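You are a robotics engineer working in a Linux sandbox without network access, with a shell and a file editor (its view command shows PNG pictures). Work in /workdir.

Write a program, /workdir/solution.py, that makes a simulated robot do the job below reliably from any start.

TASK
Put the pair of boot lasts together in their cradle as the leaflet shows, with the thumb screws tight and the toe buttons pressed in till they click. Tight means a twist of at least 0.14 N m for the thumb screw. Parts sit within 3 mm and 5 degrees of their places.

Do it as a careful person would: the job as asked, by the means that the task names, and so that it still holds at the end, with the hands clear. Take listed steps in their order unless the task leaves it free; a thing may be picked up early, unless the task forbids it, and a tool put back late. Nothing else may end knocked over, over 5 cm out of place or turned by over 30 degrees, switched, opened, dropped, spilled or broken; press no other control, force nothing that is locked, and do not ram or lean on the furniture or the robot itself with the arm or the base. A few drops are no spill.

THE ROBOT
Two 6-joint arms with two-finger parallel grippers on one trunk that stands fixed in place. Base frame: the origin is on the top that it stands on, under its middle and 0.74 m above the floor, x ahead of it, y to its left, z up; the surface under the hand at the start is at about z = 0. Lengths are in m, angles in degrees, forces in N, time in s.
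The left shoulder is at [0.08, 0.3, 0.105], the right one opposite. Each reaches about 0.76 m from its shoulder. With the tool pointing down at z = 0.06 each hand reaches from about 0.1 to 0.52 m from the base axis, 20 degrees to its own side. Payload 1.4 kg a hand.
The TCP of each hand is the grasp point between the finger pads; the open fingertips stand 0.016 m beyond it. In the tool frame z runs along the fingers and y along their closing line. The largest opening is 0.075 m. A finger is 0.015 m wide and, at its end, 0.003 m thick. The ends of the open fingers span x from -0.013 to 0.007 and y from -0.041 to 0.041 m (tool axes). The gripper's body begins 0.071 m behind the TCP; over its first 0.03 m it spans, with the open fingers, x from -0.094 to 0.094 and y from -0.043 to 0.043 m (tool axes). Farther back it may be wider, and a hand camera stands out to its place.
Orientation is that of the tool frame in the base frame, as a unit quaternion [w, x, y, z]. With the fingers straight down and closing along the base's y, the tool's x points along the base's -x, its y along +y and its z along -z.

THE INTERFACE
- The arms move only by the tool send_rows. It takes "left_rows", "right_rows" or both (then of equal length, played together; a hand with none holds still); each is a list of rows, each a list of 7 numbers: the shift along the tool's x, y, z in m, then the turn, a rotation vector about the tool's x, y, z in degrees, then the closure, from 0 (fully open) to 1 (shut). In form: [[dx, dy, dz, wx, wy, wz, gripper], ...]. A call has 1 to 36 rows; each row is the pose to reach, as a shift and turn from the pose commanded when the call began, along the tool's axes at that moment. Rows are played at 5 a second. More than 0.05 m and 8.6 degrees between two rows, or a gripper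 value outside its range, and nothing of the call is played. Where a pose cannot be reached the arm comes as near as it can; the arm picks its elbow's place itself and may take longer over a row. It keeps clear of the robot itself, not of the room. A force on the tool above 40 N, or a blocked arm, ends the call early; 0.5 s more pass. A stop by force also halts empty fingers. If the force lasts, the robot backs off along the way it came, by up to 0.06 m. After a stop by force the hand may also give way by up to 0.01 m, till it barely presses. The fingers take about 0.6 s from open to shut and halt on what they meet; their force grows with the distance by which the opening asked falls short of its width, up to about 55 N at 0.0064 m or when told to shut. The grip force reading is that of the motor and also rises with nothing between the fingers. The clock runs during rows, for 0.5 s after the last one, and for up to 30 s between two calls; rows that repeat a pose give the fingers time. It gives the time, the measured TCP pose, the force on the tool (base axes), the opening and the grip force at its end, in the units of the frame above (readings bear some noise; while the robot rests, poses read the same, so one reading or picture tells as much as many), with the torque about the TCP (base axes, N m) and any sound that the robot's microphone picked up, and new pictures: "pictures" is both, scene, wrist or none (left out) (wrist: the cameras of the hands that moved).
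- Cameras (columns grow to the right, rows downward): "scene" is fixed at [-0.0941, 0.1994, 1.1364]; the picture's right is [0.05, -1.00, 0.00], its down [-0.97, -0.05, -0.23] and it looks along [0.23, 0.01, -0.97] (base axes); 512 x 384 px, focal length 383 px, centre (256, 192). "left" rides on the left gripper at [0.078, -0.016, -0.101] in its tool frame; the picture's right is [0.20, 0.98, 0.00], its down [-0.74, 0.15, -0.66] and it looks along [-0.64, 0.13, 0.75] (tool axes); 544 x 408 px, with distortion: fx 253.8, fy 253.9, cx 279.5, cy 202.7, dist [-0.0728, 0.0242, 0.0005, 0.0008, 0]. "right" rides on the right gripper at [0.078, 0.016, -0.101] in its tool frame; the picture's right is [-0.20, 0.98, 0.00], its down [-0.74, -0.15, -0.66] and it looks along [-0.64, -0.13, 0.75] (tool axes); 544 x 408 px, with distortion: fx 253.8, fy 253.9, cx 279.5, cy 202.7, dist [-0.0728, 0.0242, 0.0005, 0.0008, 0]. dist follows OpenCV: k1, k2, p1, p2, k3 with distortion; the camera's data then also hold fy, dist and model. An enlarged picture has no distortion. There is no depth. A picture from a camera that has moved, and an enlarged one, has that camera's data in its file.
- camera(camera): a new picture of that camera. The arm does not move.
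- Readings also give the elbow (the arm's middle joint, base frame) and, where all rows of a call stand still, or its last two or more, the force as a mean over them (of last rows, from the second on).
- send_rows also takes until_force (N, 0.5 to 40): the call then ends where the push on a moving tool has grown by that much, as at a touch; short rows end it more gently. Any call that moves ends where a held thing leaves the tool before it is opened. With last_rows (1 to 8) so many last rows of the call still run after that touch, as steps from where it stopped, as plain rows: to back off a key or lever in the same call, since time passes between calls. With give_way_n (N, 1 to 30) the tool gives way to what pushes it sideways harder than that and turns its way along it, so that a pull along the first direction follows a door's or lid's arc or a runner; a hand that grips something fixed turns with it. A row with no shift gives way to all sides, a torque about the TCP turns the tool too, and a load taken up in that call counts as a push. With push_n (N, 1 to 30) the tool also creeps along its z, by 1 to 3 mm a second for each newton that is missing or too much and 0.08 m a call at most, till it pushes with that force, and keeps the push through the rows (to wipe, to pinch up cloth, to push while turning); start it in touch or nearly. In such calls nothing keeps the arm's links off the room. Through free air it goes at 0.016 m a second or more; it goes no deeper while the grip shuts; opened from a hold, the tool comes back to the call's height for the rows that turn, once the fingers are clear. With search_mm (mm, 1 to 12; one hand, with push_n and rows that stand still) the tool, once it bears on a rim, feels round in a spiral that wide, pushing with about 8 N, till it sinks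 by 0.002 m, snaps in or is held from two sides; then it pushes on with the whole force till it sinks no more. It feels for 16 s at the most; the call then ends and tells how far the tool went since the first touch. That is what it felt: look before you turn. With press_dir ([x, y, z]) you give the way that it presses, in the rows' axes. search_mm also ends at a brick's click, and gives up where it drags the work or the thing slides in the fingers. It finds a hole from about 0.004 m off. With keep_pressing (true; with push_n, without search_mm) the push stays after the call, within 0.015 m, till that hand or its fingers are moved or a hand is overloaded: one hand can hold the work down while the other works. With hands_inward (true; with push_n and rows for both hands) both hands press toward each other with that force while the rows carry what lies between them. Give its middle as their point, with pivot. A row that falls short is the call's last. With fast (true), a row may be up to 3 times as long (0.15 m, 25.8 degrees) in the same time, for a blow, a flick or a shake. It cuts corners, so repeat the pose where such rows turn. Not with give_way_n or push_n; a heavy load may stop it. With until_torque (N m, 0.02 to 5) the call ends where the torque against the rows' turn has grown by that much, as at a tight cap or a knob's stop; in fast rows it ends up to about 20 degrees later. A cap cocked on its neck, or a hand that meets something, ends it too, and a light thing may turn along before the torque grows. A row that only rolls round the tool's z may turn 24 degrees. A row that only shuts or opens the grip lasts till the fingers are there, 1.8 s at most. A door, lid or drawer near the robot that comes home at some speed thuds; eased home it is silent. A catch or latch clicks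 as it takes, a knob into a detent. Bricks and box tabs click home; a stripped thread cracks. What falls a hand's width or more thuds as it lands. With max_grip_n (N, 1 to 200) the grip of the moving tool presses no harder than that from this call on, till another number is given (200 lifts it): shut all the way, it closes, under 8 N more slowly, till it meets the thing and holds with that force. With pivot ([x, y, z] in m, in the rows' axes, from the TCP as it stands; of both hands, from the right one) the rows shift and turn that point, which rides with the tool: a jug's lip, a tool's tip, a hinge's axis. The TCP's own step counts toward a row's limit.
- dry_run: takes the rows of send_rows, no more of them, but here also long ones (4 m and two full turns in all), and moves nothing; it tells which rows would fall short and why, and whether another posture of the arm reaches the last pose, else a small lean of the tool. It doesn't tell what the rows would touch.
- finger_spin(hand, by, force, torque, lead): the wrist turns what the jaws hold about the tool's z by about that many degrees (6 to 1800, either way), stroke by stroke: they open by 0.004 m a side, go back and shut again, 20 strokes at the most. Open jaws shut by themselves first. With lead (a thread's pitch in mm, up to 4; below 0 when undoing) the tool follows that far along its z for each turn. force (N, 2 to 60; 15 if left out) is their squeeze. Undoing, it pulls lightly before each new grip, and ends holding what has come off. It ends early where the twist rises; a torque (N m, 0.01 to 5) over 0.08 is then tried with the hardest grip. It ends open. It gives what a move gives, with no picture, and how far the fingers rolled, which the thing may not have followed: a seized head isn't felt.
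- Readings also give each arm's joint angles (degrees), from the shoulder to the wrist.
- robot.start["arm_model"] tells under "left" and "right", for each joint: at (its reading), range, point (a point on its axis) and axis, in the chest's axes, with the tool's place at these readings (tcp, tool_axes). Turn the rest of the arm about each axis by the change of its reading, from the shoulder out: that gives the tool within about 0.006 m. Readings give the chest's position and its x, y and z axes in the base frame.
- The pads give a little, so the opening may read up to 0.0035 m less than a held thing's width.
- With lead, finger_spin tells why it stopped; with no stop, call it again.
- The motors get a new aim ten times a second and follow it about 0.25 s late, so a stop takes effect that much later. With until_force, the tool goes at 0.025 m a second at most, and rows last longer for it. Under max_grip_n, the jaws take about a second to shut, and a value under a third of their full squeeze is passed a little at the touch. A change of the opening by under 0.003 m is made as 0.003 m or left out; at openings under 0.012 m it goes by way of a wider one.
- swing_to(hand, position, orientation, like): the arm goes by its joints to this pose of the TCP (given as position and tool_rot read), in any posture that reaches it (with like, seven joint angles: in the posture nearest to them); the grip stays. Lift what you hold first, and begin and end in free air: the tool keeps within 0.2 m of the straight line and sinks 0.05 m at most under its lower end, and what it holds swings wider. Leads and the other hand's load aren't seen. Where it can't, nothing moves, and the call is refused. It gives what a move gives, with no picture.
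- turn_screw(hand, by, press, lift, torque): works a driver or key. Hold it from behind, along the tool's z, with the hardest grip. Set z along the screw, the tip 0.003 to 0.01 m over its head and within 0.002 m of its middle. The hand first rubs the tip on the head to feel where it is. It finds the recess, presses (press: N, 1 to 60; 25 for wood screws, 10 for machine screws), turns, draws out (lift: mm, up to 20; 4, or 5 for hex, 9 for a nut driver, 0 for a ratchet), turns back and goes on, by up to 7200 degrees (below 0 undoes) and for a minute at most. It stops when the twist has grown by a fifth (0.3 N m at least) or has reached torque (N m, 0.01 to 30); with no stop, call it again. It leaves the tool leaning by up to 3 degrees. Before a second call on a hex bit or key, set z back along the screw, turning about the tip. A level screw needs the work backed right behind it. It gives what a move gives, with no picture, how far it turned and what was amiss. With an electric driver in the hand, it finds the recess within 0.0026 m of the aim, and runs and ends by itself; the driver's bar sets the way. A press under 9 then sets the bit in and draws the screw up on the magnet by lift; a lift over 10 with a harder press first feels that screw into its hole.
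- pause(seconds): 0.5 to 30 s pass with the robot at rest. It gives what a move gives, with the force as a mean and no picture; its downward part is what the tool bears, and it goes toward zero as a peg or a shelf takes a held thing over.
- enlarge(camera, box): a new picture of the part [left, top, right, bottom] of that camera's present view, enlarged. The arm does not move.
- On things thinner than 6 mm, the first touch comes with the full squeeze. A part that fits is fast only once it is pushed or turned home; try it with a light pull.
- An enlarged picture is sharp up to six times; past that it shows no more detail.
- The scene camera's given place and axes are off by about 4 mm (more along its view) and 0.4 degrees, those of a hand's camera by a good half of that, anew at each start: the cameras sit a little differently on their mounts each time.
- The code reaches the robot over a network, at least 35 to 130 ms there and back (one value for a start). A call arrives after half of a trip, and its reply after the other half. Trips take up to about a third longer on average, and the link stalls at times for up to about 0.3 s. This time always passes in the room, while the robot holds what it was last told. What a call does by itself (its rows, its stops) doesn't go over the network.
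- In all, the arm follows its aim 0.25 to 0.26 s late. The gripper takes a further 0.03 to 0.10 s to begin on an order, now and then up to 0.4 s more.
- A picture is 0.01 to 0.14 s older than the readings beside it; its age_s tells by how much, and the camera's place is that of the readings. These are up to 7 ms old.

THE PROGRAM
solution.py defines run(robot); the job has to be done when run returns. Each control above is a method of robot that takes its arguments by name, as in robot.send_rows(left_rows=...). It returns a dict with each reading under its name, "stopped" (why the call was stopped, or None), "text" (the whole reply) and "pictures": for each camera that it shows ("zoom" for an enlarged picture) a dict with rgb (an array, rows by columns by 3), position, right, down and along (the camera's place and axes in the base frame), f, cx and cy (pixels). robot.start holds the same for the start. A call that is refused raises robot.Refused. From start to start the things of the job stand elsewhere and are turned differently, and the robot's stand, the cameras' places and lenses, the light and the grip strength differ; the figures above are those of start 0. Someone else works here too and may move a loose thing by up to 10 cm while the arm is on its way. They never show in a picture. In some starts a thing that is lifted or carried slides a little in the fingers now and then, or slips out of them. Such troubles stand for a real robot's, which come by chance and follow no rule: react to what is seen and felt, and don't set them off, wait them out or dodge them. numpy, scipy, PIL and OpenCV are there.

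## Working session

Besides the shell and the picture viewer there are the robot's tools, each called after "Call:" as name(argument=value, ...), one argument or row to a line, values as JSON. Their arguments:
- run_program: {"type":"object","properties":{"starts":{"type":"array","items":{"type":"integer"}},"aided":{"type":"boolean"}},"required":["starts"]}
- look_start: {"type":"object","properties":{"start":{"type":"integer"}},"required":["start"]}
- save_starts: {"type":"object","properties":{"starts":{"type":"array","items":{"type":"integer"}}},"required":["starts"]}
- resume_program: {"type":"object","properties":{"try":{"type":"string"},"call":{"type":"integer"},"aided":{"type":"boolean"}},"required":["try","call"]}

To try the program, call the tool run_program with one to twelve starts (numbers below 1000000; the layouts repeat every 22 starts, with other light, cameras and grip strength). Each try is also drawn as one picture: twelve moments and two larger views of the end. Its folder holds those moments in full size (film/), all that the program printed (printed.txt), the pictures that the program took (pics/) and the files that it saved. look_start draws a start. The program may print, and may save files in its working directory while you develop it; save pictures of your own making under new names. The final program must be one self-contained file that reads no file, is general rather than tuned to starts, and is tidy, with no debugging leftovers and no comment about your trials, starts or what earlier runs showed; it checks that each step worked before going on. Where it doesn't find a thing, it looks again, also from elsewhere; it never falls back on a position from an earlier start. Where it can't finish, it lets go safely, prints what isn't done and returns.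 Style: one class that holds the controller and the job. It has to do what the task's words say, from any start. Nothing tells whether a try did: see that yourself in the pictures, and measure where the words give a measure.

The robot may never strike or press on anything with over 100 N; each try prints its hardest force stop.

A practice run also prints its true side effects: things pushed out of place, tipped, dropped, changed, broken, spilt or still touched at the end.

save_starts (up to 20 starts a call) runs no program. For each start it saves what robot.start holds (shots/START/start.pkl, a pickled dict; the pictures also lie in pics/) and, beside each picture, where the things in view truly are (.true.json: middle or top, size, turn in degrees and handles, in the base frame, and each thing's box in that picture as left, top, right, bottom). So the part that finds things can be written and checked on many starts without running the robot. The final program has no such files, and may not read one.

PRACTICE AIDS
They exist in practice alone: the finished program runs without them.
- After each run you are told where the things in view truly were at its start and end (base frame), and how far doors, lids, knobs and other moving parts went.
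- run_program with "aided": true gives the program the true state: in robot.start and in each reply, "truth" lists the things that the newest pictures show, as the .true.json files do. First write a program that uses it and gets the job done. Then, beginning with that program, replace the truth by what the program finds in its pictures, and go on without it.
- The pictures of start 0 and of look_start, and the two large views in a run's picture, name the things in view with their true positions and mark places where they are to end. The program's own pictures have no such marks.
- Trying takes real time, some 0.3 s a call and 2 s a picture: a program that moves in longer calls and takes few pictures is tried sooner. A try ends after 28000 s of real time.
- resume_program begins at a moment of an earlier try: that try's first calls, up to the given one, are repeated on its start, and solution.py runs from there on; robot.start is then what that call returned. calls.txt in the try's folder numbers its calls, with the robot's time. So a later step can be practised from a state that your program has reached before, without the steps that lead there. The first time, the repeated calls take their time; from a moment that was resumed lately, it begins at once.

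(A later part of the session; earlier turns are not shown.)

```bash
cd /workdir; cat src/a_kin.py src/d_state.py
```

```text
"""Assemble a pair of boot lasts in their cradle.

The hand cameras find the parts by fitting edge models to the pictures. The same fits feed a Kalman filter that
learns how the arms truly stand, so that every grasp and every fit is aimed by sight. Lengths are in metres and
joint angles in degrees, except in the tables of shapes, which are in millimetres. Poses are 4 x 4 matrices.
"""
import re
from types import SimpleNamespace as Record

import cv2
import numpy as np
from scipy.spatial import ConvexHull, cKDTree
from scipy.spatial.transform import Rotation

MM = 1e-3
DEGREE = np.pi / 180

# ---------------------------------------------------------------------------------------------------- geometry

X, Y, Z = range(3)


def pose(rotation=np.eye(3), position=(0, 0, 0)):
    position = np.asarray(position, float)
    out = np.zeros(np.broadcast_shapes(rotation.shape[:-2], position.shape[:-1]) + (4, 4))
    out[..., :3, :3], out[..., :3, 3], out[..., 3, 3] = rotation, position, 1
    return out


def shift(x, y, z):
    return pose(position=np.stack(np.broadcast_arrays(x, y, z), -1))


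def turn(axis, degrees):
    angle = np.radians(np.asarray(degrees, float))
    i, j = (axis + 1) % 3, (axis + 2) % 3
    out = np.zeros(angle.shape + (4, 4))
    out[..., axis, axis] = out[..., 3, 3] = 1
    out[..., i, i] = out[..., j, j] = np.cos(angle)
    out[..., j, i], out[..., i, j] = np.sin(angle), -np.sin(angle)
    return out


def inverse(frame):
    back = np.swapaxes(frame[..., :3, :3], -1, -2)
    return pose(back, -(back @ frame[..., :3, 3:])[..., 0])


def apply(frame, points):
    """Points (n x 3) carried by one pose, or by each of a stack of poses."""
    return points @ np.swapaxes(frame[..., :3, :3], -1, -2) + frame[..., None, :3, 3]


def norm(vectors):
    return np.linalg.norm(vectors, axis=-1)


def unit(vectors):
    return vectors / (norm(vectors)[..., None] + 1e-15)


def rotation_vector(frame):
    return Rotation.from_matrix(frame[..., :3, :3]).as_rotvec()


def unwound(vectors):
    """A series of rotation vectors that starts near zero, made to run on smoothly past half a turn."""
    series = [np.zeros(3)]
    for vector in vectors:
        choices = vector + unit(vector) * 2 * np.pi * np.arange(-1, 2)[:, None]
        series.append(choices[norm(choices - series[-1]).argmin()])
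    return np.array(series[1:])


def from_twist(twist):
    return pose(Rotation.from_rotvec(twist[..., 3:]).as_matrix(), twist[..., :3])


def to_twist(frame):
    return np.concatenate([frame[..., :3, 3], rotation_vector(frame)], -1)


def twist_map(frame):
    """The matrix that takes a small twist given in a frame to the twist in that frame's parent."""
    out = np.kron(np.eye(2), frame[:3, :3])
    out[:3, 3:] = np.cross(frame[:3, 3], frame[:3, :3].T).T
    return out


def blend(start, end, shares):
    """Poses on the straight way from one pose to another."""
    return start @ from_twist(np.multiply.outer(shares, to_twist(inverse(start) @ end)))


def level(frame, height):
    """The upright pose at that height with the same place and heading."""
    return shift(*frame[:2, 3], height) @ turn(Z, np.degrees(np.arctan2(frame[1, 0], frame[0, 0])))


def spread(lengths, angles):
    """Covariance of a twist from its standard deviations in millimetres and degrees."""
    return np.diag(np.r_[np.broadcast_to(lengths, 3) * MM, np.broadcast_to(angles, 3) * DEGREE] ** 2)


def grid(*axes):
    return np.stack(np.meshgrid(*axes, indexing='ij'), -1).reshape(-1, len(axes))


def thin(points, cell):
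    """One point for each cube of the given size."""
    keys = np.round(points / cell).astype(np.int64) @ [1 << 40, 1 << 20, 1]
    return points[np.unique(keys, return_index=True)[1]]


# -------------------------------------------------------------------------------------------------- the robot

SIDES = {'left': 1, 'right': -1}
LOWEST = np.array([-148., -88, 20, -88, 2, -118])
HIGHEST = np.array([173., 118, 175, 88, 178, 118])
DOWN = np.diag([-1., 1, -1, 1])
WRIST_TO_TCP = np.array([0.044, 0, 0.1663])
FULL_OPENING = 0.075


def shoulder(side):
    return np.array([0.06, 0.3 * side, 0.105])


def links(side, q, foot=np.eye(4)):
    """Frames of the six links, each at its joint, and of the tool; q may be a stack of postures."""
    q = np.asarray(q, float)
    steps = (shift(*shoulder(side)) @ turn(Z, -side * q[..., 0]), shift(0.02, 0, 0) @ turn(Y, q[..., 1]),
             shift(0, 0, 0.264) @ turn(Y, q[..., 2] - 90), shift(0.245, 0, 0.06) @ turn(Y, q[..., 3] - 90),
             shift(0, 0, -0.074) @ turn(X, side * (q[..., 4] - 90)), turn(Z, side * q[..., 5]),
             DOWN @ shift(*WRIST_TO_TCP))
    frames = [foot @ steps[0]]
    for step in steps[1:]:
        frames.append(frames[-1] @ step)
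    return frames


def tool_pose(side, q, foot=np.eye(4)):
    return links(side, q, foot)[-1]


def joint_lines(side, frames):
    """A point on each joint's axis, and that axis."""
    axes = [sign * frame[..., :3, axis] for frame, axis, sign in zip(frames, (Z, Y, Y, Y, X, Z),
                                                                   (-side, 1, 1, 1, side, side))]
    return np.stack([frame[..., :3, 3] for frame in frames[:6]], -2), np.stack(axes, -2)


def weight_torques(side, q):
    """Rough torque of the arm's own weight about each joint, in N m."""
    frames = links(side, q)
    points, axes = joint_lines(side, frames)
    masses = np.array([0, 1.3, 1.0, 0.45, 0.4, 0.6])
    ends = np.concatenate([points[..., 1:, :], apply(frames[5], np.array([[0, 0, -0.14]]))], -2)
    beyond = np.triu(np.ones((6, 6))) * masses
    levers = beyond @ ((points + ends) / 2) - beyond.sum(1)[:, None] * points
    return np.sum(axes * np.cross(levers, [0, 0, -9.81]), -1)


def posture(side, tool):
    """Joint angles, elbow up, for a tool pose or a stack of them; NaN where the arm is too short."""
    wrist = tool[..., :3, 3] - tool[..., :3, :3] @ WRIST_TO_TCP - shoulder(side)
    yaw = np.degrees(np.arctan2(wrist[..., 1], wrist[..., 0]))
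    local = turn(Z, -yaw) @ tool @ DOWN
    roll = np.degrees(np.arcsin(np.clip(-local[..., 1, 2], -1, 1)))
    pitch = np.arctan2(local[..., 0, 2], local[..., 2, 2])
    spin = np.degrees(np.arctan2(local[..., 1, 0], local[..., 1, 1]))
    out = np.hypot(wrist[..., 0], wrist[..., 1]) - 0.02 + 0.074 * np.sin(pitch)
    up = wrist[..., 2] + 0.074 * np.cos(pitch)
    upper, lower, span = 0.264, np.hypot(0.245, 0.06), np.hypot(out, up)
    with np.errstate(invalid='ignore'):
        lean = np.arctan2(out, up) - np.arccos((upper ** 2 + span ** 2 - lower ** 2) / (2 * upper * span))
        bend = np.pi + np.arctan2(0.06, 0.245) - np.arccos((upper ** 2 + lower ** 2 - span ** 2) / (2 * upper * lower))
    return np.stack([-side * yaw, lean / DEGREE, bend / DEGREE, (pitch - lean - bend) / DEGREE + 180,
                     90 + side * roll, side * spin], -1)


def camera_mount(side):
    along = unit(np.array([-0.6433, 0.1333 * side, 0.7539]))
    right = np.array([0.2028 * side, 0.9792, 0])
    right = unit(right - along * (right @ along))
    return pose(np.c_[right, np.cross(along, right), along], [0.078, -0.0163 * side, -0.1005])


# ------------------------------------------------------------------------------------------------- the robot's job

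COLOURS = {'cradle': 'brown', 'heel': 'green', 'fore': 'green', 'instep': 'green', 'screw': 'brass',
           'thimble': 'steel', 'button': None}

# Patches that give a small part away: their tint, if not the part's own colour, their area, how far the part's origin
# lies above them, and the tilts at which the part can rest, with the patch's height. Lengths are in millimetres.
CLUES = {'screw': [Record(tint=None, area=330, rise=0, slack=1, rests=((82, 11), (180, 6), (0, 62)))],
         'thimble': [Record(tint='hollow', area=65, rise=-4, slack=1, rests=((0, 42),)),
                     Record(tint='grey', area=480, rise=15, slack=3, rests=((84, 9), (180, 19)))],
         'button': [Record(tint=None, area=200, rise=2, slack=1, rests=((90, 7), (180, 8), (0, 11)))]}

# The twist that a screw is given (N m), its thread's pitch (mm) and the forces tried on a button (N).
TWIST, PITCH, PUSHES = 0.22, 1.0, (14, 19, 25)
EMPTY = 0.003
HOPELESS, DARING = 30, (0.0, 0.012, 0.026)
LEAFLET_SLOPE, BACK_EDGE = 1.46, -0.04
SAFE_HEIGHT = 0.11
PARKED = {'left': np.array([0., -10, 60, 70, 90, 0]), 'right': np.array([20., -10, 60, 70, 90, 0])}

# What is unknown of an arm, with standard deviations: for each joint its offset, its give under one N m, its play
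# and a part that drifts as the arm moves; then the twists by which its foot and its camera's seat are off.
OFFSET, GIVE, PLAY, DRIFT, FOOT, SEAT = (slice(6 * i, 6 * i + 6) for i in range(6))
DRIFT_SIZE = np.array([0.12, 0.06, 0.07, 0.1, 0.12, 0.12])
ARM_DOUBT = np.r_[1, 1, 1, 2.5, 2.5, 3, 0.01, 0.1, 0.1, 0.6, 0.6, 0.01, [0.08] * 6, DRIFT_SIZE,
                  np.sqrt(np.diag(spread((1, 1, 2.5), (0.4, 0.6, 0.01)))), np.sqrt(np.diag(spread(2, 0.25)))]
USUAL_ERRORS = np.where(np.arange(36) == PLAY.start, -0.12, 0)

# By how many degrees a joint's command has to lead before the joint slips.
STICKING = 0.3

# The forces (N) that tell of a touch: near something that the map shows, and anywhere.
LIGHT_TOUCH, TOUCH = 7, 12

# How many degrees an arm keeps from postures in which it has failed, and how far the guard's model may be off.
SHUNNED, GUARD_DOUBT = 8, 6 * MM

# How far the hand goes, roughly, for one degree of each joint.
JOINT_LEVERS = np.array([0.4, 0.4, 0.35, 0.25, 0.2, 0.13]) * DEGREE


class LastAssembler:
    """Drives the two arms and puts the lasts together."""

    def __init__(self, robot):
        self.robot = robot
        self.random = np.random.default_rng(0)
        self.doubt = np.zeros((0, 0))
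        self.scene = Record(name='scene', errors=np.zeros(6), sightings=0,
                            slot=self.new_slot(np.diag(spread(8, 0.4))))
        self.arms = [Record(name=name, side=side, errors=USUAL_ERRORS.copy(), slot=self.new_slot(ARM_DOUBT ** 2),
                            q=None, sense=np.zeros(6), command=None, sag=np.zeros(6), grip=0.0, opening=FULL_OPENING,
                            load=0.0, held=None, hold=None, barred=[], sightings=0) for name, side in SIDES.items()]
        self.busy, self.latched, self.surveyed = self.arms[0], False, False
        self.cradle = self.new_thing('cradle', 'cradle', 0)
        self.parts = [self.new_thing(f'{name} {kind}', kind, side) for kind in ORIGINS for name, side in SIDES.items()]
        for part in self.parts:
            part.holds = [hold_of(part, *sizes) for sizes in HOLDS[part.kind]]
            part.cover = self.pair('instep')[part.side < 0]
        for source in self.arms + [self.scene]:
            source.table, source.samples = np.array([0.06, -0.18, 4.9]), []
        self.stand = stand_points()
        self.clear = np.zeros((len(ROOM_LEVELS), *CELLS.shape[:2]), bool)
        self.clear[:, CELLS[:, 0, 0] < BACK_EDGE] = True
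        self.no_leaflet, self.table_votes = np.zeros(CELLS.shape[1], bool), np.zeros(CELLS.shape[1])
        self.wall, self.far, self.clutter, self.daring = 0.41, 0.4, None, 0.0
        self.views, self.unmapped, self.dismissed, self.snags = [], [], [], []
        self.unsearched = np.ones(len(PLACES))
        self.note(robot.start)

    def new_slot(self, variances):
        """Room in the filter for some more unknowns."""
        size = len(self.doubt)
        self.doubt = np.diag(np.r_[np.diag(self.doubt), variances])
        return np.arange(size, len(self.doubt))

    def new_thing(self, name, kind, side):
        return Record(name=name, kind=kind, side=side, pose=None, last_seen=None, holder=None, seated=False, done=False,
                      endwise=False, shape=cradle_shape() if kind == 'cradle' else part_shape(kind, side),
                      colour=COLOURS[kind] or ('red' if side > 0 else 'blue'), slot=self.new_slot(np.ones(6)))

    # ------------------------------------------------------------------------------- what is where

    def known(self):
        return [thing for thing in [self.cradle] + self.parts if thing.pose is not None]

    def world_pose(self, thing):
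        return thing.pose if thing.holder is None else self.tool(thing.holder) @ thing.pose

    def misreading(self, arm, q, sense):
        """By how much the joints truly stand off their readings."""
        errors = arm.errors
        return errors[OFFSET] + errors[GIVE] * weight_torques(arm.side, q) + errors[PLAY] * sense + errors[DRIFT]

    def true_posture(self, arm):
        return arm.q + self.misreading(arm, arm.q, arm.sense)

    def foot(self, arm):
        return shift(*shoulder(arm.side)) @ from_twist(arm.errors[FOOT]) @ shift(*-shoulder(arm.side))

    def tool(self, arm, postures=None):
        """Where the tool truly is, now or in the given true postures."""
        return tool_pose(arm.side, self.true_posture(arm) if postures is None else postures, self.foot(arm))

    def postures(self, arm, tools):
        return posture(arm.side, inverse(self.foot(arm)) @ tools)

    def mount(self, arm):
        return camera_mount(arm.side) @ from_twist(arm.errors[SEAT])

    def note(self, reply):
        """Take in the readings of a reply; the drifting errors are forgotten as the arms move."""
        for arm in self.arms:
            q = np.delete(np.array(reply[f'{arm.name}_joint angles'], float), 2)
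            arm.opening = max(0.0, reply[f'{arm.name}_opening'])
            if arm.q is not None and np.abs(q - arm.q).max() > 0.05:
                moved = q - arm.q
                arm.sense = np.clip(arm.sense + 5 * moved, -1, 1)
                kept = np.exp(-0.1 - norm(moved) / 30 - np.abs(moved) / 15)
                slot = arm.slot[DRIFT]
                arm.errors[DRIFT] *= kept
                self.doubt[slot] *= kept[:, None]
                self.doubt[:, slot] *= kept
                self.doubt[slot, slot] += (1 - kept ** 2) * DRIFT_SIZE ** 2
            arm.q = q
        for sound in re.findall('snap|click|pop', reply.get('heard') or ''):
            self.latched = sound != 'pop'
        return reply

    def put(self, thing, place, lengths, angles, holder=None):
        """Start a thing's estimate anew; its doubts are in millimetres and degrees along its parent's axes."""
        thing.pose, thing.holder = place, holder
        self.doubt[thing.slot] = 0
        self.doubt[:, thing.slot] = 0
        self.loosen(thing, lengths, angles)

    def loosen(self, thing, lengths, angles):
        axes = twist_map(pose(thing.pose[:3, :3].T))
        axes[5] *= 0.001 if thing.kind in PROFILES else 1
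        self.doubt[np.ix_(thing.slot, thing.slot)] += axes @ spread(lengths, angles) @ axes.T

    def loosen_last(self, side, lengths, angles):
        """Allow that all that is seated of a last has shifted together."""
        effect = np.zeros((len(self.doubt), 6))
        for part in self.parts:
            if part.seated and part.side == side:
                effect[part.slot] = twist_map(inverse(part.pose) @ self.last_frame('instep', side) @ shift(0.13, 0, 0))
        self.doubt += effect @ spread(lengths, angles) @ effect.T

    def unsettle(self, part, degrees):
        """Allow that a held part has swung about the line between the finger pads."""
        axes = twist_map(inverse(part.pose) @ shift(0, 0, 8 * MM))
        self.doubt[np.ix_(part.slot, part.slot)] += axes @ spread(0.5, (0.5, degrees, 0.5)) @ axes.T

    def view_of(self, source, picture):
        view = make_view(picture)
        view.source, view.gripper = source, np.zeros((0, 3, 3))
        if source is not self.scene:
            view.q = posture(source.side, view.reported @ inverse(camera_mount(source.side)))
            view.q = view.q if np.abs(view.q - source.q).max() < 0.6 else source.q
            view.sense, source.q = source.sense, view.q
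            view.gripper = apply(inverse(self.mount(source)), gripper_triangles(source.opening))
        view.camera = self.camera_of(view)[0]
        view.open = cv2.erode(255 - silhouette(view, view.gripper), np.ones((7, 7)))
        return view

    def camera_of(self, view):
        """Where the camera truly was, and how the filter's unknowns twist it in its own frame."""
        source, effect = view.source, np.zeros((6, len(self.doubt)))
        effect[:, source.slot[-6:]] = np.eye(6)
        if source is self.scene:
            return view.reported @ from_twist(source.errors), effect
        frames = links(source.side, view.q + self.misreading(source, view.q, view.sense), self.foot(source))
        camera = frames[-1] @ self.mount(source)
        points, axes = joint_lines(source.side, frames)
        joints = twist_map(inverse(camera)) @ np.c_[np.cross(points, axes), axes].T * DEGREE
        for block, factor in ((OFFSET, 1), (GIVE, weight_torques(source.side, view.q)), (PLAY, view.sense), (DRIFT, 1)):
            effect[:, source.slot[block]] = joints * factor
        effect[:, source.slot[FOOT]] = twist_map(inverse(camera) @ self.foot(source) @ shift(*shoulder(source.side)))
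        return camera, effect

    def aim_doubt(self, view):
        """By how many degrees the camera may have pointed elsewhere."""
        view.camera, effect = self.camera_of(view)
        return np.sqrt(np.trace(effect[3:] @ self.doubt @ effect[3:].T)) / DEGREE

    def expect(self, view, thing):
        """A thing's place in the camera's frame, and how the filter's unknowns twist it."""
        camera, effect = self.camera_of(view)
        if thing.holder is view.source:
            place = inverse(self.mount(thing.holder)) @ thing.pose
            effect[:, thing.holder.slot[:-6]] = 0
        else:
            place = inverse(camera) @ self.world_pose(thing)
        effect[:, thing.slot] = -twist_map(place)
        return place, -effect

    def blockers(self, view, thing, place):
        """Triangles, in the camera's frame, of whatever may stand between the camera and a thing."""
        toward, extent = place[:3, 3], norm(thing.shape.sparse).max()
        triangles = [view.gripper]
        for other in self.known():
            if other is not thing and other is not self.cradle:
                there = inverse(view.camera) @ self.world_pose(other)
                nearest = toward * np.clip(there[:3, 3] @ toward / (toward @ toward), 0, 1)
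                if norm(there[:3, 3] - nearest) < extent + norm(other.shape.sparse).max():
                    triangles.append(apply(there, other.shape.triangles))
        return np.concatenate(triangles)

    def absorb(self, view, thing, fit, looseness=0):
        """Kalman update from a fitted outline, iterated because the first corrections are large."""
        own = twist_map(fit.place)
        pixel = norm(fit.place[:3, 3]) / view.focal
        blur = 0.3 * pixel / np.sqrt(np.var(fit.points, 0).sum())
        flaws = own @ (looseness + spread(0.1 + 0.1 * pixel / MM, 0.06 + blur / DEGREE * np.array(
            [1, 1, 1e3 if thing.kind in PROFILES else 0.5]))) @ own.T
        if thing.kind == 'button':
            top = twist_map(fit.place @ shift(0, 0, 4.5 * MM))
            flaws += top @ spread(0, 10) @ top.T
        scaling = 0.3 * blur if thing.kind == 'cradle' else blur + 0.05 * (thing.kind in PROFILES)
        flaws[:3, :3] += np.outer(fit.place[:3, 3], fit.place[:3, 3]) * scaling ** 2
        softening = np.linalg.inv(np.eye(6) + fit.information @ flaws)
        information, pull = softening @ fit.information, softening @ fit.pull
        done = np.zeros(len(self.doubt))
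        for _ in range(3):
            place, effect = self.expect(view, thing)
            cross = self.doubt @ effect.T
            gain = cross @ np.linalg.inv(np.eye(6) + information @ effect @ cross)
            step = gain @ (information @ (to_twist(fit.place @ inverse(place)) + effect @ done) + pull) - done
            done += step
            for source in self.arms + [self.scene]:
                source.errors += step[source.slot]
            for other in self.known():
                other.pose = other.pose @ from_twist(step[other.slot])
            if np.abs(step).max() < 0.2:
                break
        self.doubt -= gain @ information @ cross.T
        self.doubt = (self.doubt + self.doubt.T) / 2
        view.camera = self.camera_of(view)[0]

    def measure(self, view, thing, lengths=0.5, angles=0.4):
        """Fit a thing in a view, allowing that much beyond the filter's doubt; None if too little of it shows."""
        place, effect = self.expect(view, thing)
        if not in_picture(view, project(view, apply(place, thing.shape.sparse))).any():
            return None
        own = twist_map(place)
        doubt = 1.5 * effect @ self.doubt @ effect.T + own @ spread(lengths, angles) @ own.T
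        return fit_edges(view, thing, place, doubt, self.blockers(view, thing, place))

    def try_at(self, view, thing, place, lengths, angles):
        """Fit a thing's shape near a supposed place in the room, whatever is known of the thing itself."""
        camera, effect = self.camera_of(view)
        local, own = inverse(camera) @ place, twist_map(inverse(camera) @ pose(position=place[:3, 3]))
        doubt = effect @ self.doubt @ effect.T + own @ spread(lengths, angles) @ own.T
        return fit_edges(view, thing, local, doubt, self.blockers(view, thing, local))
```

```bash
cd /workdir; cat src/e_motion.py; sed -n 1,140p src/g_plan.py
```

```text
    # ------------------------------------------------------------------------------- room to move

    def arm_spheres(self, arm, postures, in_hand):
        """Centres and radii of spheres given in the tool frame, followed by those of the arm's links."""
        frames = links(arm.side, postures, self.foot(arm))
        groups = {6: in_hand, **ARM_SPHERES}
        return (np.concatenate([apply(frames[link], spheres[:, :3]) for link, spheres in groups.items()], -2),
                np.concatenate([spheres[:, 3] for spheres in groups.values()]))

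    def other(self, arm):
        return self.arms[arm is self.arms[0]]

    def standing_points(self, without=None, later=False):
        """Points on the robot's stand and on all other things that no hand holds; now, or when it is a part's turn."""
        clouds = [self.stand]
        for thing in [self.cradle] + self.parts:
            later = later and thing is not without
            if later and thing is not self.cradle:
                clouds.append(apply(self.seat(thing), thing.shape.points))
            elif thing.pose is not None and thing.holder is None and thing is not without:
                clouds.append(apply(thing.pose, thing.shape.points))
        return np.concatenate(clouds)

    def room(self, arm, without=None, floor=0.0, parked=False, later=False):
        """Everything that an arm has to keep clear of, with the other arm as it stands or as it will be parked."""
        other = self.other(arm)
        q = PARKED[other.name] if parked else self.true_posture(other)
        spheres = np.r_[np.column_stack(self.arm_spheres(other, q, self.carried(other))),
                        [(*shoulder(other.side)[:2], z, 0.043) for z in (0.05, 0.1, 0.15, 0.19)]]
        clouds = [self.standing_points(without, later), self.clutter_points(),
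                  sphere_points(spheres[spheres[:, 3] > 9 * MM] + [0, 0, 0, 0.018])]
        return Record(tree=cKDTree(np.concatenate(clouds), balanced_tree=False), floor=floor)

    def gaps(self, arm, postures, room, in_hand):
        """Free distance round each sphere of hand and arm, and then the guard's, for a stack of true postures."""
        centres, radii = self.arm_spheres(arm, postures, in_hand)
        free = np.minimum(room.tree.query(centres, distance_upper_bound=0.085, eps=0.1)[0], 0.085)
        free = np.minimum(free, centres[..., 2] - np.maximum(room.floor, self.support(centres)))
        free = np.minimum(free, self.wall - centres[..., 1])
        upper_arm, hand = links(arm.side, postures, self.foot(arm))[1], slice(len(in_hand))
        local = apply(inverse(upper_arm), centres[:, hand])
        free[:, hand] = np.minimum(free[:, hand], segment_distance(local, (0, 0, 0), (0, 0, 0.264)) - 0.04)
        return np.c_[free - radii, guard_gap(postures - arm.errors[OFFSET]) + GUARD_DOUBT]

    def within_limits(self, arm, postures):
        """Degrees that true postures have to spare; negative out of reach, close above the shoulder or if barred."""
        q = postures - arm.errors[OFFSET]
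        upper, lower, hand = np.moveaxis(np.cumsum(q[..., 1:4], -1) * DEGREE, -1, 0)
        ahead = 0.02 + 0.264 * np.sin(upper) + 0.245 * np.sin(lower) - 0.06 * np.cos(lower) + 0.074 * np.sin(hand)
        spare = np.nan_to_num(np.minimum(np.minimum(q - LOWEST, HIGHEST - q).min(-1), (ahead - 0.06) * 300), nan=-99)
        if arm.barred:
            spare = np.minimum(spare, cKDTree(arm.barred).query(np.nan_to_num(postures))[0] - SHUNNED)
        return spare

    def leaned(self, arm, tools):
        """A stack of tool poses, each leaning outward as far as the arm needs to reach it well."""
        axes = unit(np.cross(tools[:, :3, 3] - shoulder(arm.side), [0, 0, 1]))
        tools, spare = tools.copy(), self.within_limits(arm, self.postures(arm, tools))
        for _ in range(3):
            short = np.flatnonzero(spare < 8)
            if len(short):
                tried = pose(Rotation.from_rotvec(axes[short] * 5 * DEGREE).as_matrix() @ tools[short, :3, :3],
                             tools[short, :3, 3])
                gained = self.within_limits(arm, self.postures(arm, tried))
                better = gained >= spare[short]
                tools[short[better]], spare[short[better]] = tried[better], gained[better]
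        return tools

    def carried(self, arm, opening=None):
        """Spheres of the hand and of what it holds."""
        spheres = hand_spheres(arm.side, arm.opening if opening is None else opening)
        if arm.held is None:
            return spheres
        points = apply(arm.held.pose, thin(arm.held.shape.points, 0.016 if arm.held.kind in BLOCKS else 0.008))
        return np.r_[spheres, np.c_[points, np.full(len(points), 3 * MM)]]

    def free_way(self, arm, start, end, room, in_hand, margin):
        """Whether the straight way in joint space keeps the margin, or no less than its two ends do."""
        shares = np.linspace(0, 1, 3 + int(np.abs(end - start) @ JOINT_LEVERS / 0.03))
        postures = start + np.outer(shares, end - start)
        spare = self.within_limits(arm, postures)
        if spare.min() < min(0, spare[0], spare[-1]):
            return False
        gaps = self.gaps(arm, postures, room, in_hand)
        travel = shares[:, None] * (np.abs(end - start) @ JOINT_LEVERS)
        needed = np.minimum(gaps[0] + 0.1 * travel, gaps[-1] + 0.1 * travel[::-1]) - 3 * MM
        return bool(np.all(gaps >= np.minimum(margin, needed)))

    def route(self, arm, goal, room, in_hand, margin):
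        """Postures from the present one to the goal by a short free way, or None."""
        start = self.true_posture(arm)
        if self.free_way(arm, start, goal, room, in_hand, margin):
            return [start, goal]
        scales = self.random.uniform(0.15, 1, (900, 1))
        stops = start + self.random.random((900, 1)) * (goal - start)
        stops += scales * (self.random.normal(size=(900, 6)) * [12, 14, 14, 18, 12, 25] + [0, -14, -14, 0, 0, 0])
        stops = stops[self.within_limits(arm, stops) > 2]
        stops = stops[self.gaps(arm, stops, room, in_hand).min(1) > margin + 5 * MM]
        outward, inward = (np.abs(stops - end) @ JOINT_LEVERS for end in (start, goal))
        firsts, lasts = [], []
        for stop in stops[np.argsort(outward + inward)[:90]]:
            first, last = (self.free_way(arm, end, stop, room, in_hand, margin) for end in (start, goal))
            if first and last:
                return [start, stop, goal]
            for a, b in [(stop, b) for b in lasts[:3] if first] + [(a, stop) for a in firsts[:3] if last]:
                if self.free_way(arm, a, b, room, in_hand, margin):
                    return [start, a, b, goal]
            firsts += [stop] * first
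            lasts += [stop] * last
        return None

    # ------------------------------------------------------------------------------- moving

    def resync(self, arm):
        """Make the commanded pose known again, by commanding the pose that the arm reads."""
        q = np.clip(arm.q + arm.sag, LOWEST + 0.5, HIGHEST - 0.5)
        arm.command = tool_pose(arm.side, q)
        x, y, z, w = Rotation.from_matrix(arm.command[:3, :3]).as_quat().tolist()
        try:
            self.note(self.robot.swing_to(hand=arm.name, position=arm.command[:3, 3].tolist(),
                                          orientation=[w, x, y, z], like=np.insert(q, 2, 0).tolist()))
        except self.robot.Refused:
            arm.command = tool_pose(arm.side, arm.q)
            self.log('resync refused')

    def rows(self, arm, commands):
        twists = to_twist(inverse(arm.command) @ commands)
        rows = np.c_[twists[:, :3], unwound(twists[:, 3:]) / DEGREE, np.full(len(twists), arm.grip)]
        return {f'{arm.name}_rows': rows.tolist()}

    def send(self, arm, commands, **options):
        """Play commanded tool poses as rows; gives the last reply, with 'complete' false if it ended early."""
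        for first in range(0, len(commands), 36):
            rows = self.rows(arm, commands[first:first + 36])
            reply = self.note(self.robot.send_rows(**rows, pictures='none', **options))
            reply['complete'] = not reply['stopped'] and 'out of reach' not in reply['text']
            arm.command = commands[first:first + 36][-1]
            if not reply['complete']:
                self.resync(arm)
                break
        return reply

    def commands_for(self, arm, postures):
        """Tool poses to command so that the arm truly passes through these postures, and the last readings due."""
        lead, sense, leads, senses = np.zeros(6), arm.sense, [], []
        for step in np.diff(postures, axis=0, prepend=self.true_posture(arm)[None]):
            lead, sense = np.clip(lead + 6 * step, -1, 1), np.clip(sense + 5 * step, -1, 1)
            leads.append(lead)
            senses.append(sense)
        readings = postures - self.misreading(arm, postures, np.array(senses))
        aims = np.clip(readings + arm.sag + STICKING * np.array(leads), LOWEST + 0.3, HIGHEST - 0.3)
        return tool_pose(arm.side, aims), readings[-1]

    def paced(self, commands, speed):
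        """Rows along a finely sampled way that start and end gently; speed is in metres a second."""
        steps = to_twist(inverse(commands[:-1]) @ commands[1:])
        rows = np.maximum(norm(steps[:, :3]) / (speed / 5), norm(steps[:, 3:]) / (min(8, 2 + 30 * speed) * DEGREE))
        rows = np.r_[0, np.cumsum(rows + 1e-9)]
        count = int(np.ceil(rows[-1] + min(1.3, rows[-1])))
        pace = np.minimum(1, 0.55 * np.minimum(np.arange(count) + 1, count - np.arange(count) - 0.2))
        where = np.interp(np.cumsum(pace) / pace.sum() * rows[-1], rows, np.arange(len(rows)))
        before = np.minimum(where.astype(int), len(steps) - 1)
        return commands[before] @ from_twist(steps[before] * (where - before)[:, None])

    def follow(self, arm, legs, speed, learn=1.0, **options):
        """Move along legs of finely sampled true postures, and learn that share of the arm's sag at the end.

        A move that is to learn goes through free air; if it ends in a touch, the arm eases off.
        """
        commands, due = self.commands_for(arm, np.concatenate(legs))
        rows, last = [], arm.command
        for leg in np.split(commands, np.cumsum([len(leg) for leg in legs[:-1]], dtype=int)):
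            miss = to_twist(inverse(leg[0]) @ last)
            rows.append(self.paced(leg @ from_twist(np.outer(np.linspace(1, 0, len(leg)), miss)), speed))
            last = rows[-1][-1]
        reply = self.send(arm, np.concatenate(rows + [last[None]]), **options)
        self.log('~', learn, due - arm.q, (self.tool(arm)[:3, 3] - self.tool(arm, legs[-1][-1])[:3, 3]) / MM, legs[-1][-1] - legs[0][0])
        arm.load = norm(reply[f'{arm.name}_wrist_force'])
        if reply['complete'] and learn and arm.load > TOUCH:
            self.log('touch', reply[f'{arm.name}_wrist_force'])
            reply['complete'] = False
            self.resync(arm)
        elif reply['complete']:
            arm.sag = np.clip(arm.sag + learn * np.clip(due - arm.q, -2.5, 2.5), -3, 3)
        return reply

    def steer(self, arm, goals, speed=0.05, learn=0.6, **options):
        """Move the tool straight through one or more poses; false if they are out of reach or the arm is stopped."""
        tools = np.r_[self.tool(arm)[None], np.reshape(goals, (-1, 4, 4))]
        legs = [self.postures(arm, blend(a, b, np.linspace(0, 1, 12))) for a, b in zip(tools, tools[1:])]
        if np.isnan(legs).any():
            return False
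        return self.follow(arm, legs, speed, learn, **options)['complete']

    def permitted(self, arm, way, onward):
        """Whether the robot would let an arm go a way and onward, once it is under way; bars what it won't."""
        postures = np.r_[way[np.linspace(0, len(way) - 1, 37 - len(onward)).astype(int)[1:]], onward]
        text = self.robot.dry_run(**self.rows(arm, self.commands_for(arm, postures)[0]))['text']
        short = [int(row) - 1 for row in re.findall(r'\d+', text.partition('(')[0])]
        short = [row for count, row in enumerate(short) if row != count or row > 8]
        on_way = [row for row in short if row < 36 - len(onward)]
        arm.barred += list(postures[on_way or short[-1:]])
        if short:
            self.log('barred', arm.name, postures[short[0]], short[0], len(short), guard_gap(postures[short[0]] - arm.errors[OFFSET]) / MM, text.partition('(')[2][:70])
        return not short

    def travel(self, arm, goal, room=None, onward=np.zeros((0, 6))):
        """Go to a true posture through free air; false if there is no way there and onward, or the arm was stopped."""
        room, in_hand = room or self.room(arm), self.carried(arm, max(arm.opening, FULL_OPENING * (1 - arm.grip)))
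        for margin in (0.022, 0.022, 0.012, 0.012, 0.006):
            if self.within_limits(arm, np.r_[goal[None], onward]).min() <= 0:
                break
            stops = self.route(arm, goal, room, in_hand, margin)
            legs = stops and [np.linspace(a, b, 40) for a, b in zip(stops, stops[1:])]
            if legs and self.permitted(arm, np.concatenate(legs), onward):
                reply = self.follow(arm, legs, 0.22, 0.85)
                if not reply['complete'] and 'left the tool' not in (reply['stopped'] or ''):
                    self.back_off(arm, np.concatenate(legs))
                return reply['complete']
        return False

    def back_off(self, arm, postures):
        """After a stop on a way, bar what lies just ahead and go a little way back."""
        along = np.cumsum(norm(np.diff(postures, axis=0, prepend=postures[:1])))
        here = along[norm(postures - self.true_posture(arm)).argmin()]
        arm.barred.append(postures[np.abs(along - here - 3).argmin()])
        self.follow(arm, [np.linspace(self.true_posture(arm), postures[np.abs(along - here + 8).argmin()], 12)], 0.08, 0)

    def set_opening(self, arm, opening, **options):
        grip = 1 - min(opening / FULL_OPENING, 1)
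        if abs(grip - arm.grip) > 0.01:
            arm.grip = grip
            self.send(arm, np.stack([arm.command] * 3), **options)

    def park(self, arm):
        """Lift an arm out of the way of the other one and of the fixed camera."""
        for _ in range(3):
            if np.abs(self.true_posture(arm) - PARKED[arm.name]).max() < 8 or self.travel(arm, PARKED[arm.name]):
                return
            arm.barred = [q for q in arm.barred if norm(q - PARKED[arm.name]) > 2 * SHUNNED]
            self.withdraw(arm, up=LIFT)

    def wake(self, arm):
        """Shut the fingers and rise from the pose in which the arm was left."""
        self.resync(arm)
        arm.grip = 1.0
        self.follow(arm, [np.linspace(self.true_posture(arm), PARKED[arm.name], 40)], 0.2)

    # ------------------------------------------------------------------------------- planning

    def last_frame(self, kind, side):
        """The frame of a last as its seated block of that kind has it, or else as the cradle has it."""
        for part in self.pair(kind):
            if part.side == side and part.seated:
                return part.pose @ shift(*np.negative(ORIGINS[kind]) * MM)
        return self.cradle.pose @ shift(*np.r_[HEEL_IN_CRADLE, POCKET_FLOOR] * [MM, -side * MM, MM]) @ turn(Z, 180)

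    def seat(self, part):
        """Where a part belongs, given how the parts before it lie."""
        handling = HANDLING[part.kind]
        place, mark = (apply(self.last_frame(kind, part.side), np.array([[along * MM, 0, 0]]))[0]
                       for kind, along in (handling.by, handling.toward))
        heading = turn(Z, np.degrees(np.arctan2(place[1] - mark[1], place[0] - mark[0])))
        return shift(*place) @ heading @ shift(*np.subtract(ORIGINS[part.kind], (handling.by[1], 0, 0)) * MM)

    def stance_costs(self, arm, room, tools, hold, exact, rise):
        """How awkward it is to have the tool at each pose, back from it and above it; infinite if it can't be.

        Up to the exact height the tool has to keep its direction; farther off it may lean.
        """
        flat = tools.reshape(-1, 4, 4)
        spheres = hand_spheres(arm.side, hold.opening * MM)
        needed = np.r_[leeway(spheres) - self.daring / 9, [0.011] * sum(map(len, ARM_SPHERES.values())), 0]
        spare, (slack, guard, roll) = np.where(flat[:, 2, 2] < -0.2, 99.0, -99), np.ones((3, len(flat)))
        for up, back in dict.fromkeys([(0, 0), (exact, 0), (rise, 0), (0, hold.back)]):
            live = np.flatnonzero((spare > 3) & (slack > 0))
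            there = shift(0, 0, up * MM) @ flat[live] @ shift(0, 0, -back * MM)
            postures = self.postures(arm, self.leaned(arm, there) if up > exact or back else there)
            spare[live] = np.minimum(spare[live], self.within_limits(arm, postures))
            live, postures = live[spare[live] > 3], postures[spare[live] > 3]
            gaps = self.gaps(arm, postures, room, spheres) - needed
            roll[live] = np.maximum(roll[live], np.abs(postures[:, 4] - 90))
            slack[live], guard[live] = np.minimum(slack[live], gaps.min(1)), np.minimum(guard[live], gaps[:, -1])
        costs = 1.5 * np.exp(-abs(slack) / 0.003) + 2 * np.exp(-abs(spare - 3) / 5) + 0.6 * (1 + flat[:, 2, 2])
        costs += 4 * ramp(guard, 2.5 * GUARD_DOUBT, 0) + 1.5 * ramp(roll, 35, 70)
        return np.where((spare > 3) & (slack > 0), costs, np.inf).reshape(tools.shape[:-2])

    def table_costs(self, arm, room, hold, poses, grasps):
        """The cost of taking or leaving a part in each pose with each grasp."""
        return self.stance_costs(arm, room, poses[..., None, :, :] @ grasps, hold, 0, LIFT)

    def seating_costs(self, arm, room, part, grasps):
        """The cost of seating a part in each of its attitudes with each grasp."""
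        handling, (attitudes, dislikes) = HANDLING[part.kind], attitudes_of(part)
        low = handling.stages[-1][2] + handling.slack
        tools = (self.seat(part) @ shift(0, 0, low * MM) @ attitudes)[:, None] @ grasps
        costs = self.stance_costs(arm, room, tools, part.holds[0], *(handling.approach[i][2] - low for i in (-1, 0)))
        return costs + dislikes[:, None] + blindness(part, grasps)

    def spare_places(self, part, attitude, rest, dislike):
        """Poses in which a part may be let go on clear table, those in which it will rest, and their costs."""
        free = self.clear[0] & ~footprint(self.standing_points(part))
        free = cv2.distanceTransform(free.astype(np.uint8), cv2.DIST_L2, 3) * CELL
        spots = PLACES[(free[cells_under(PLACES)] > 0.03) & (PLACES[:, 0] < 0.5) & (PLACES[:, 0] > 0.02)]
        upright = part.kind in PROFILES and rest[2, 2] == 1
        spots = (pose(position=spots)[:, None] @ turn(Z, [0] if upright else np.arange(0, 360, 15))).reshape(-1, 4, 4)
        spots = self.random.permutation(spots)[:8000]
        margins = free[cells_under(apply(spots @ rest, part.shape.sparse))].min(1)
        chosen = np.flatnonzero(margins > 0.015)[:120 if upright else 1200]
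        spots, costs = spots[chosen], dislike + 2 * np.exp((0.015 - margins[chosen]) / 0.02)
        costs += 3 * ramp(spots[:, 0, 3], 0.15, 0) + norm((spots - self.world_pose(part))[:, :2, 3])
        return Record(places=spots @ lying(part, attitude, rest), rests=spots @ lying(part, rest, rest), costs=costs,
                      step=15 if upright else 180)

    def leavings(self, part):
        return (self.spare_places(part, turn(axis, tilt), turn(axis, rest), dislike)
                for axis, tilt, rest, dislike in LEAVINGS[part.kind])

    def takes(self, arm, room, part, hold):
        """For each grasp of a hold: the cheapest way to turn it about the part as that lies now, and its cost."""
        spins = spins_of(part, part.pose[None], 15 if hold is part.holds[0] else 5)[0]
        costs = self.table_costs(arm, room, hold, spins, hold.grasps)
        extra = hold.dislikes + 0.7 * (arm is not self.busy) + 3 * (hold is not part.holds[0])
        return Record(arm=arm, hold=hold, costs=costs.min(0) + extra, extra=extra,
                      grasps=inverse(part.pose) @ spins[costs.argmin(0)] @ hold.grasps)

    def plan(self, part, aside=False):
        """The next move of a part: an arm, a grasp, and a place to set it down, or none if it goes to its seat.

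        A part that no grasp can take straight to its seat is set down where one can. Gives None if it can't be had.
        """
        now, later = ({arm.name: self.room(arm, without=part, parked=True, later=when) for arm in self.arms}
                      for when in (False, aside))
        options, moves = [self.takes(arm, now[arm.name], part, part.holds[0]) for arm in self.arms], []
        for option in options:
            option.seating = self.seating_costs(option.arm, later[option.arm.name], part, option.hold.grasps).min(0)
            costs = option.costs + option.seating + np.where(aside, np.inf, 0)
            moves.append(Record(cost=costs.min(), arm=option.arm, hold=option.hold, leaving=None,
                                grasp=option.grasps[costs.argmin()]))
        others = [self.takes(arm, now[arm.name], part, hold) for arm in self.arms for hold in part.holds[1:]
                  if min(option.costs.min() for option in options) > 4 or min(move.cost for move in moves) > 14]
        for count, leaving in enumerate(self.leavings(part)):
            if min(move.cost for move in moves) > (14 if count else 6):
                moves += self.detours(part, leaving, now, options + others, later, options)
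        if min(move.cost for move in moves) > HOPELESS and part.kind in BLOCKS and part.pose[2, 2] < 0.7:
            releases = np.array([lying(part, turn(axis, tilt), np.eye(4)) for axis, tilt, *_ in LEAVINGS[part.kind]])
            for option in options + others:
                merits = steepness(option, releases)
                option.seating = np.where(merits > 0, 10 - 8 * merits, np.inf)
            leaving = self.spare_places(part, *[pose(part.pose[:3, :3])] * 2, 0)
            moves += self.detours(part, leaving, now, options + others, now, options + others)
        move = min(moves, key=lambda move: move.cost)
        return move if np.isfinite(move.cost) else None

    def detours(self, part, leaving, now, firsts, later, seconds):
        """For each first option the best move that sets a part down, counting in the best second one from there."""
        def usable(option, costs, places):
            merits = steepness(option, spins_of(part, places[:1], leaving.step)[0])
            return sorted(np.flatnonzero((merits > 0) & np.isfinite(costs)), key=lambda i: costs[i] - 2 * merits[i])[:12]

        def through(option, costs, places, rooms):
            arm, hold, cheapest = option.arm, option.hold, usable(option, costs, places)
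            table, spins = np.full((len(places), len(costs)), np.inf), spins_of(part, places, leaving.step)
            table[:, cheapest] = self.table_costs(arm, rooms[arm.name], hold, spins, hold.grasps[cheapest]).min(1)
            return table + costs

        firsts = [option for option in firsts if len(leaving.places) and usable(option, option.costs, leaving.places)]
        if not firsts:
            return []
        onward = np.min([through(option, option.seating + option.extra, leaving.rests, later).min(1)
                         for option in seconds], 0)
        moves = []
        for option in sorted(firsts, key=lambda option: option.costs.min())[:6]:
            costs = through(option, option.costs, leaving.places, now)
            costs += (1 + leaving.costs + np.minimum(onward, HOPELESS))[:, None]
            place, grasp = np.unravel_index(costs.argmin(), costs.shape)
            moves.append(Record(cost=costs.min(), arm=option.arm, hold=option.hold, grasp=option.grasps[grasp],
                                leaving=Record(places=leaving.places[[place]], rests=leaving.rests[[place]], costs=[0])))
        return moves
```

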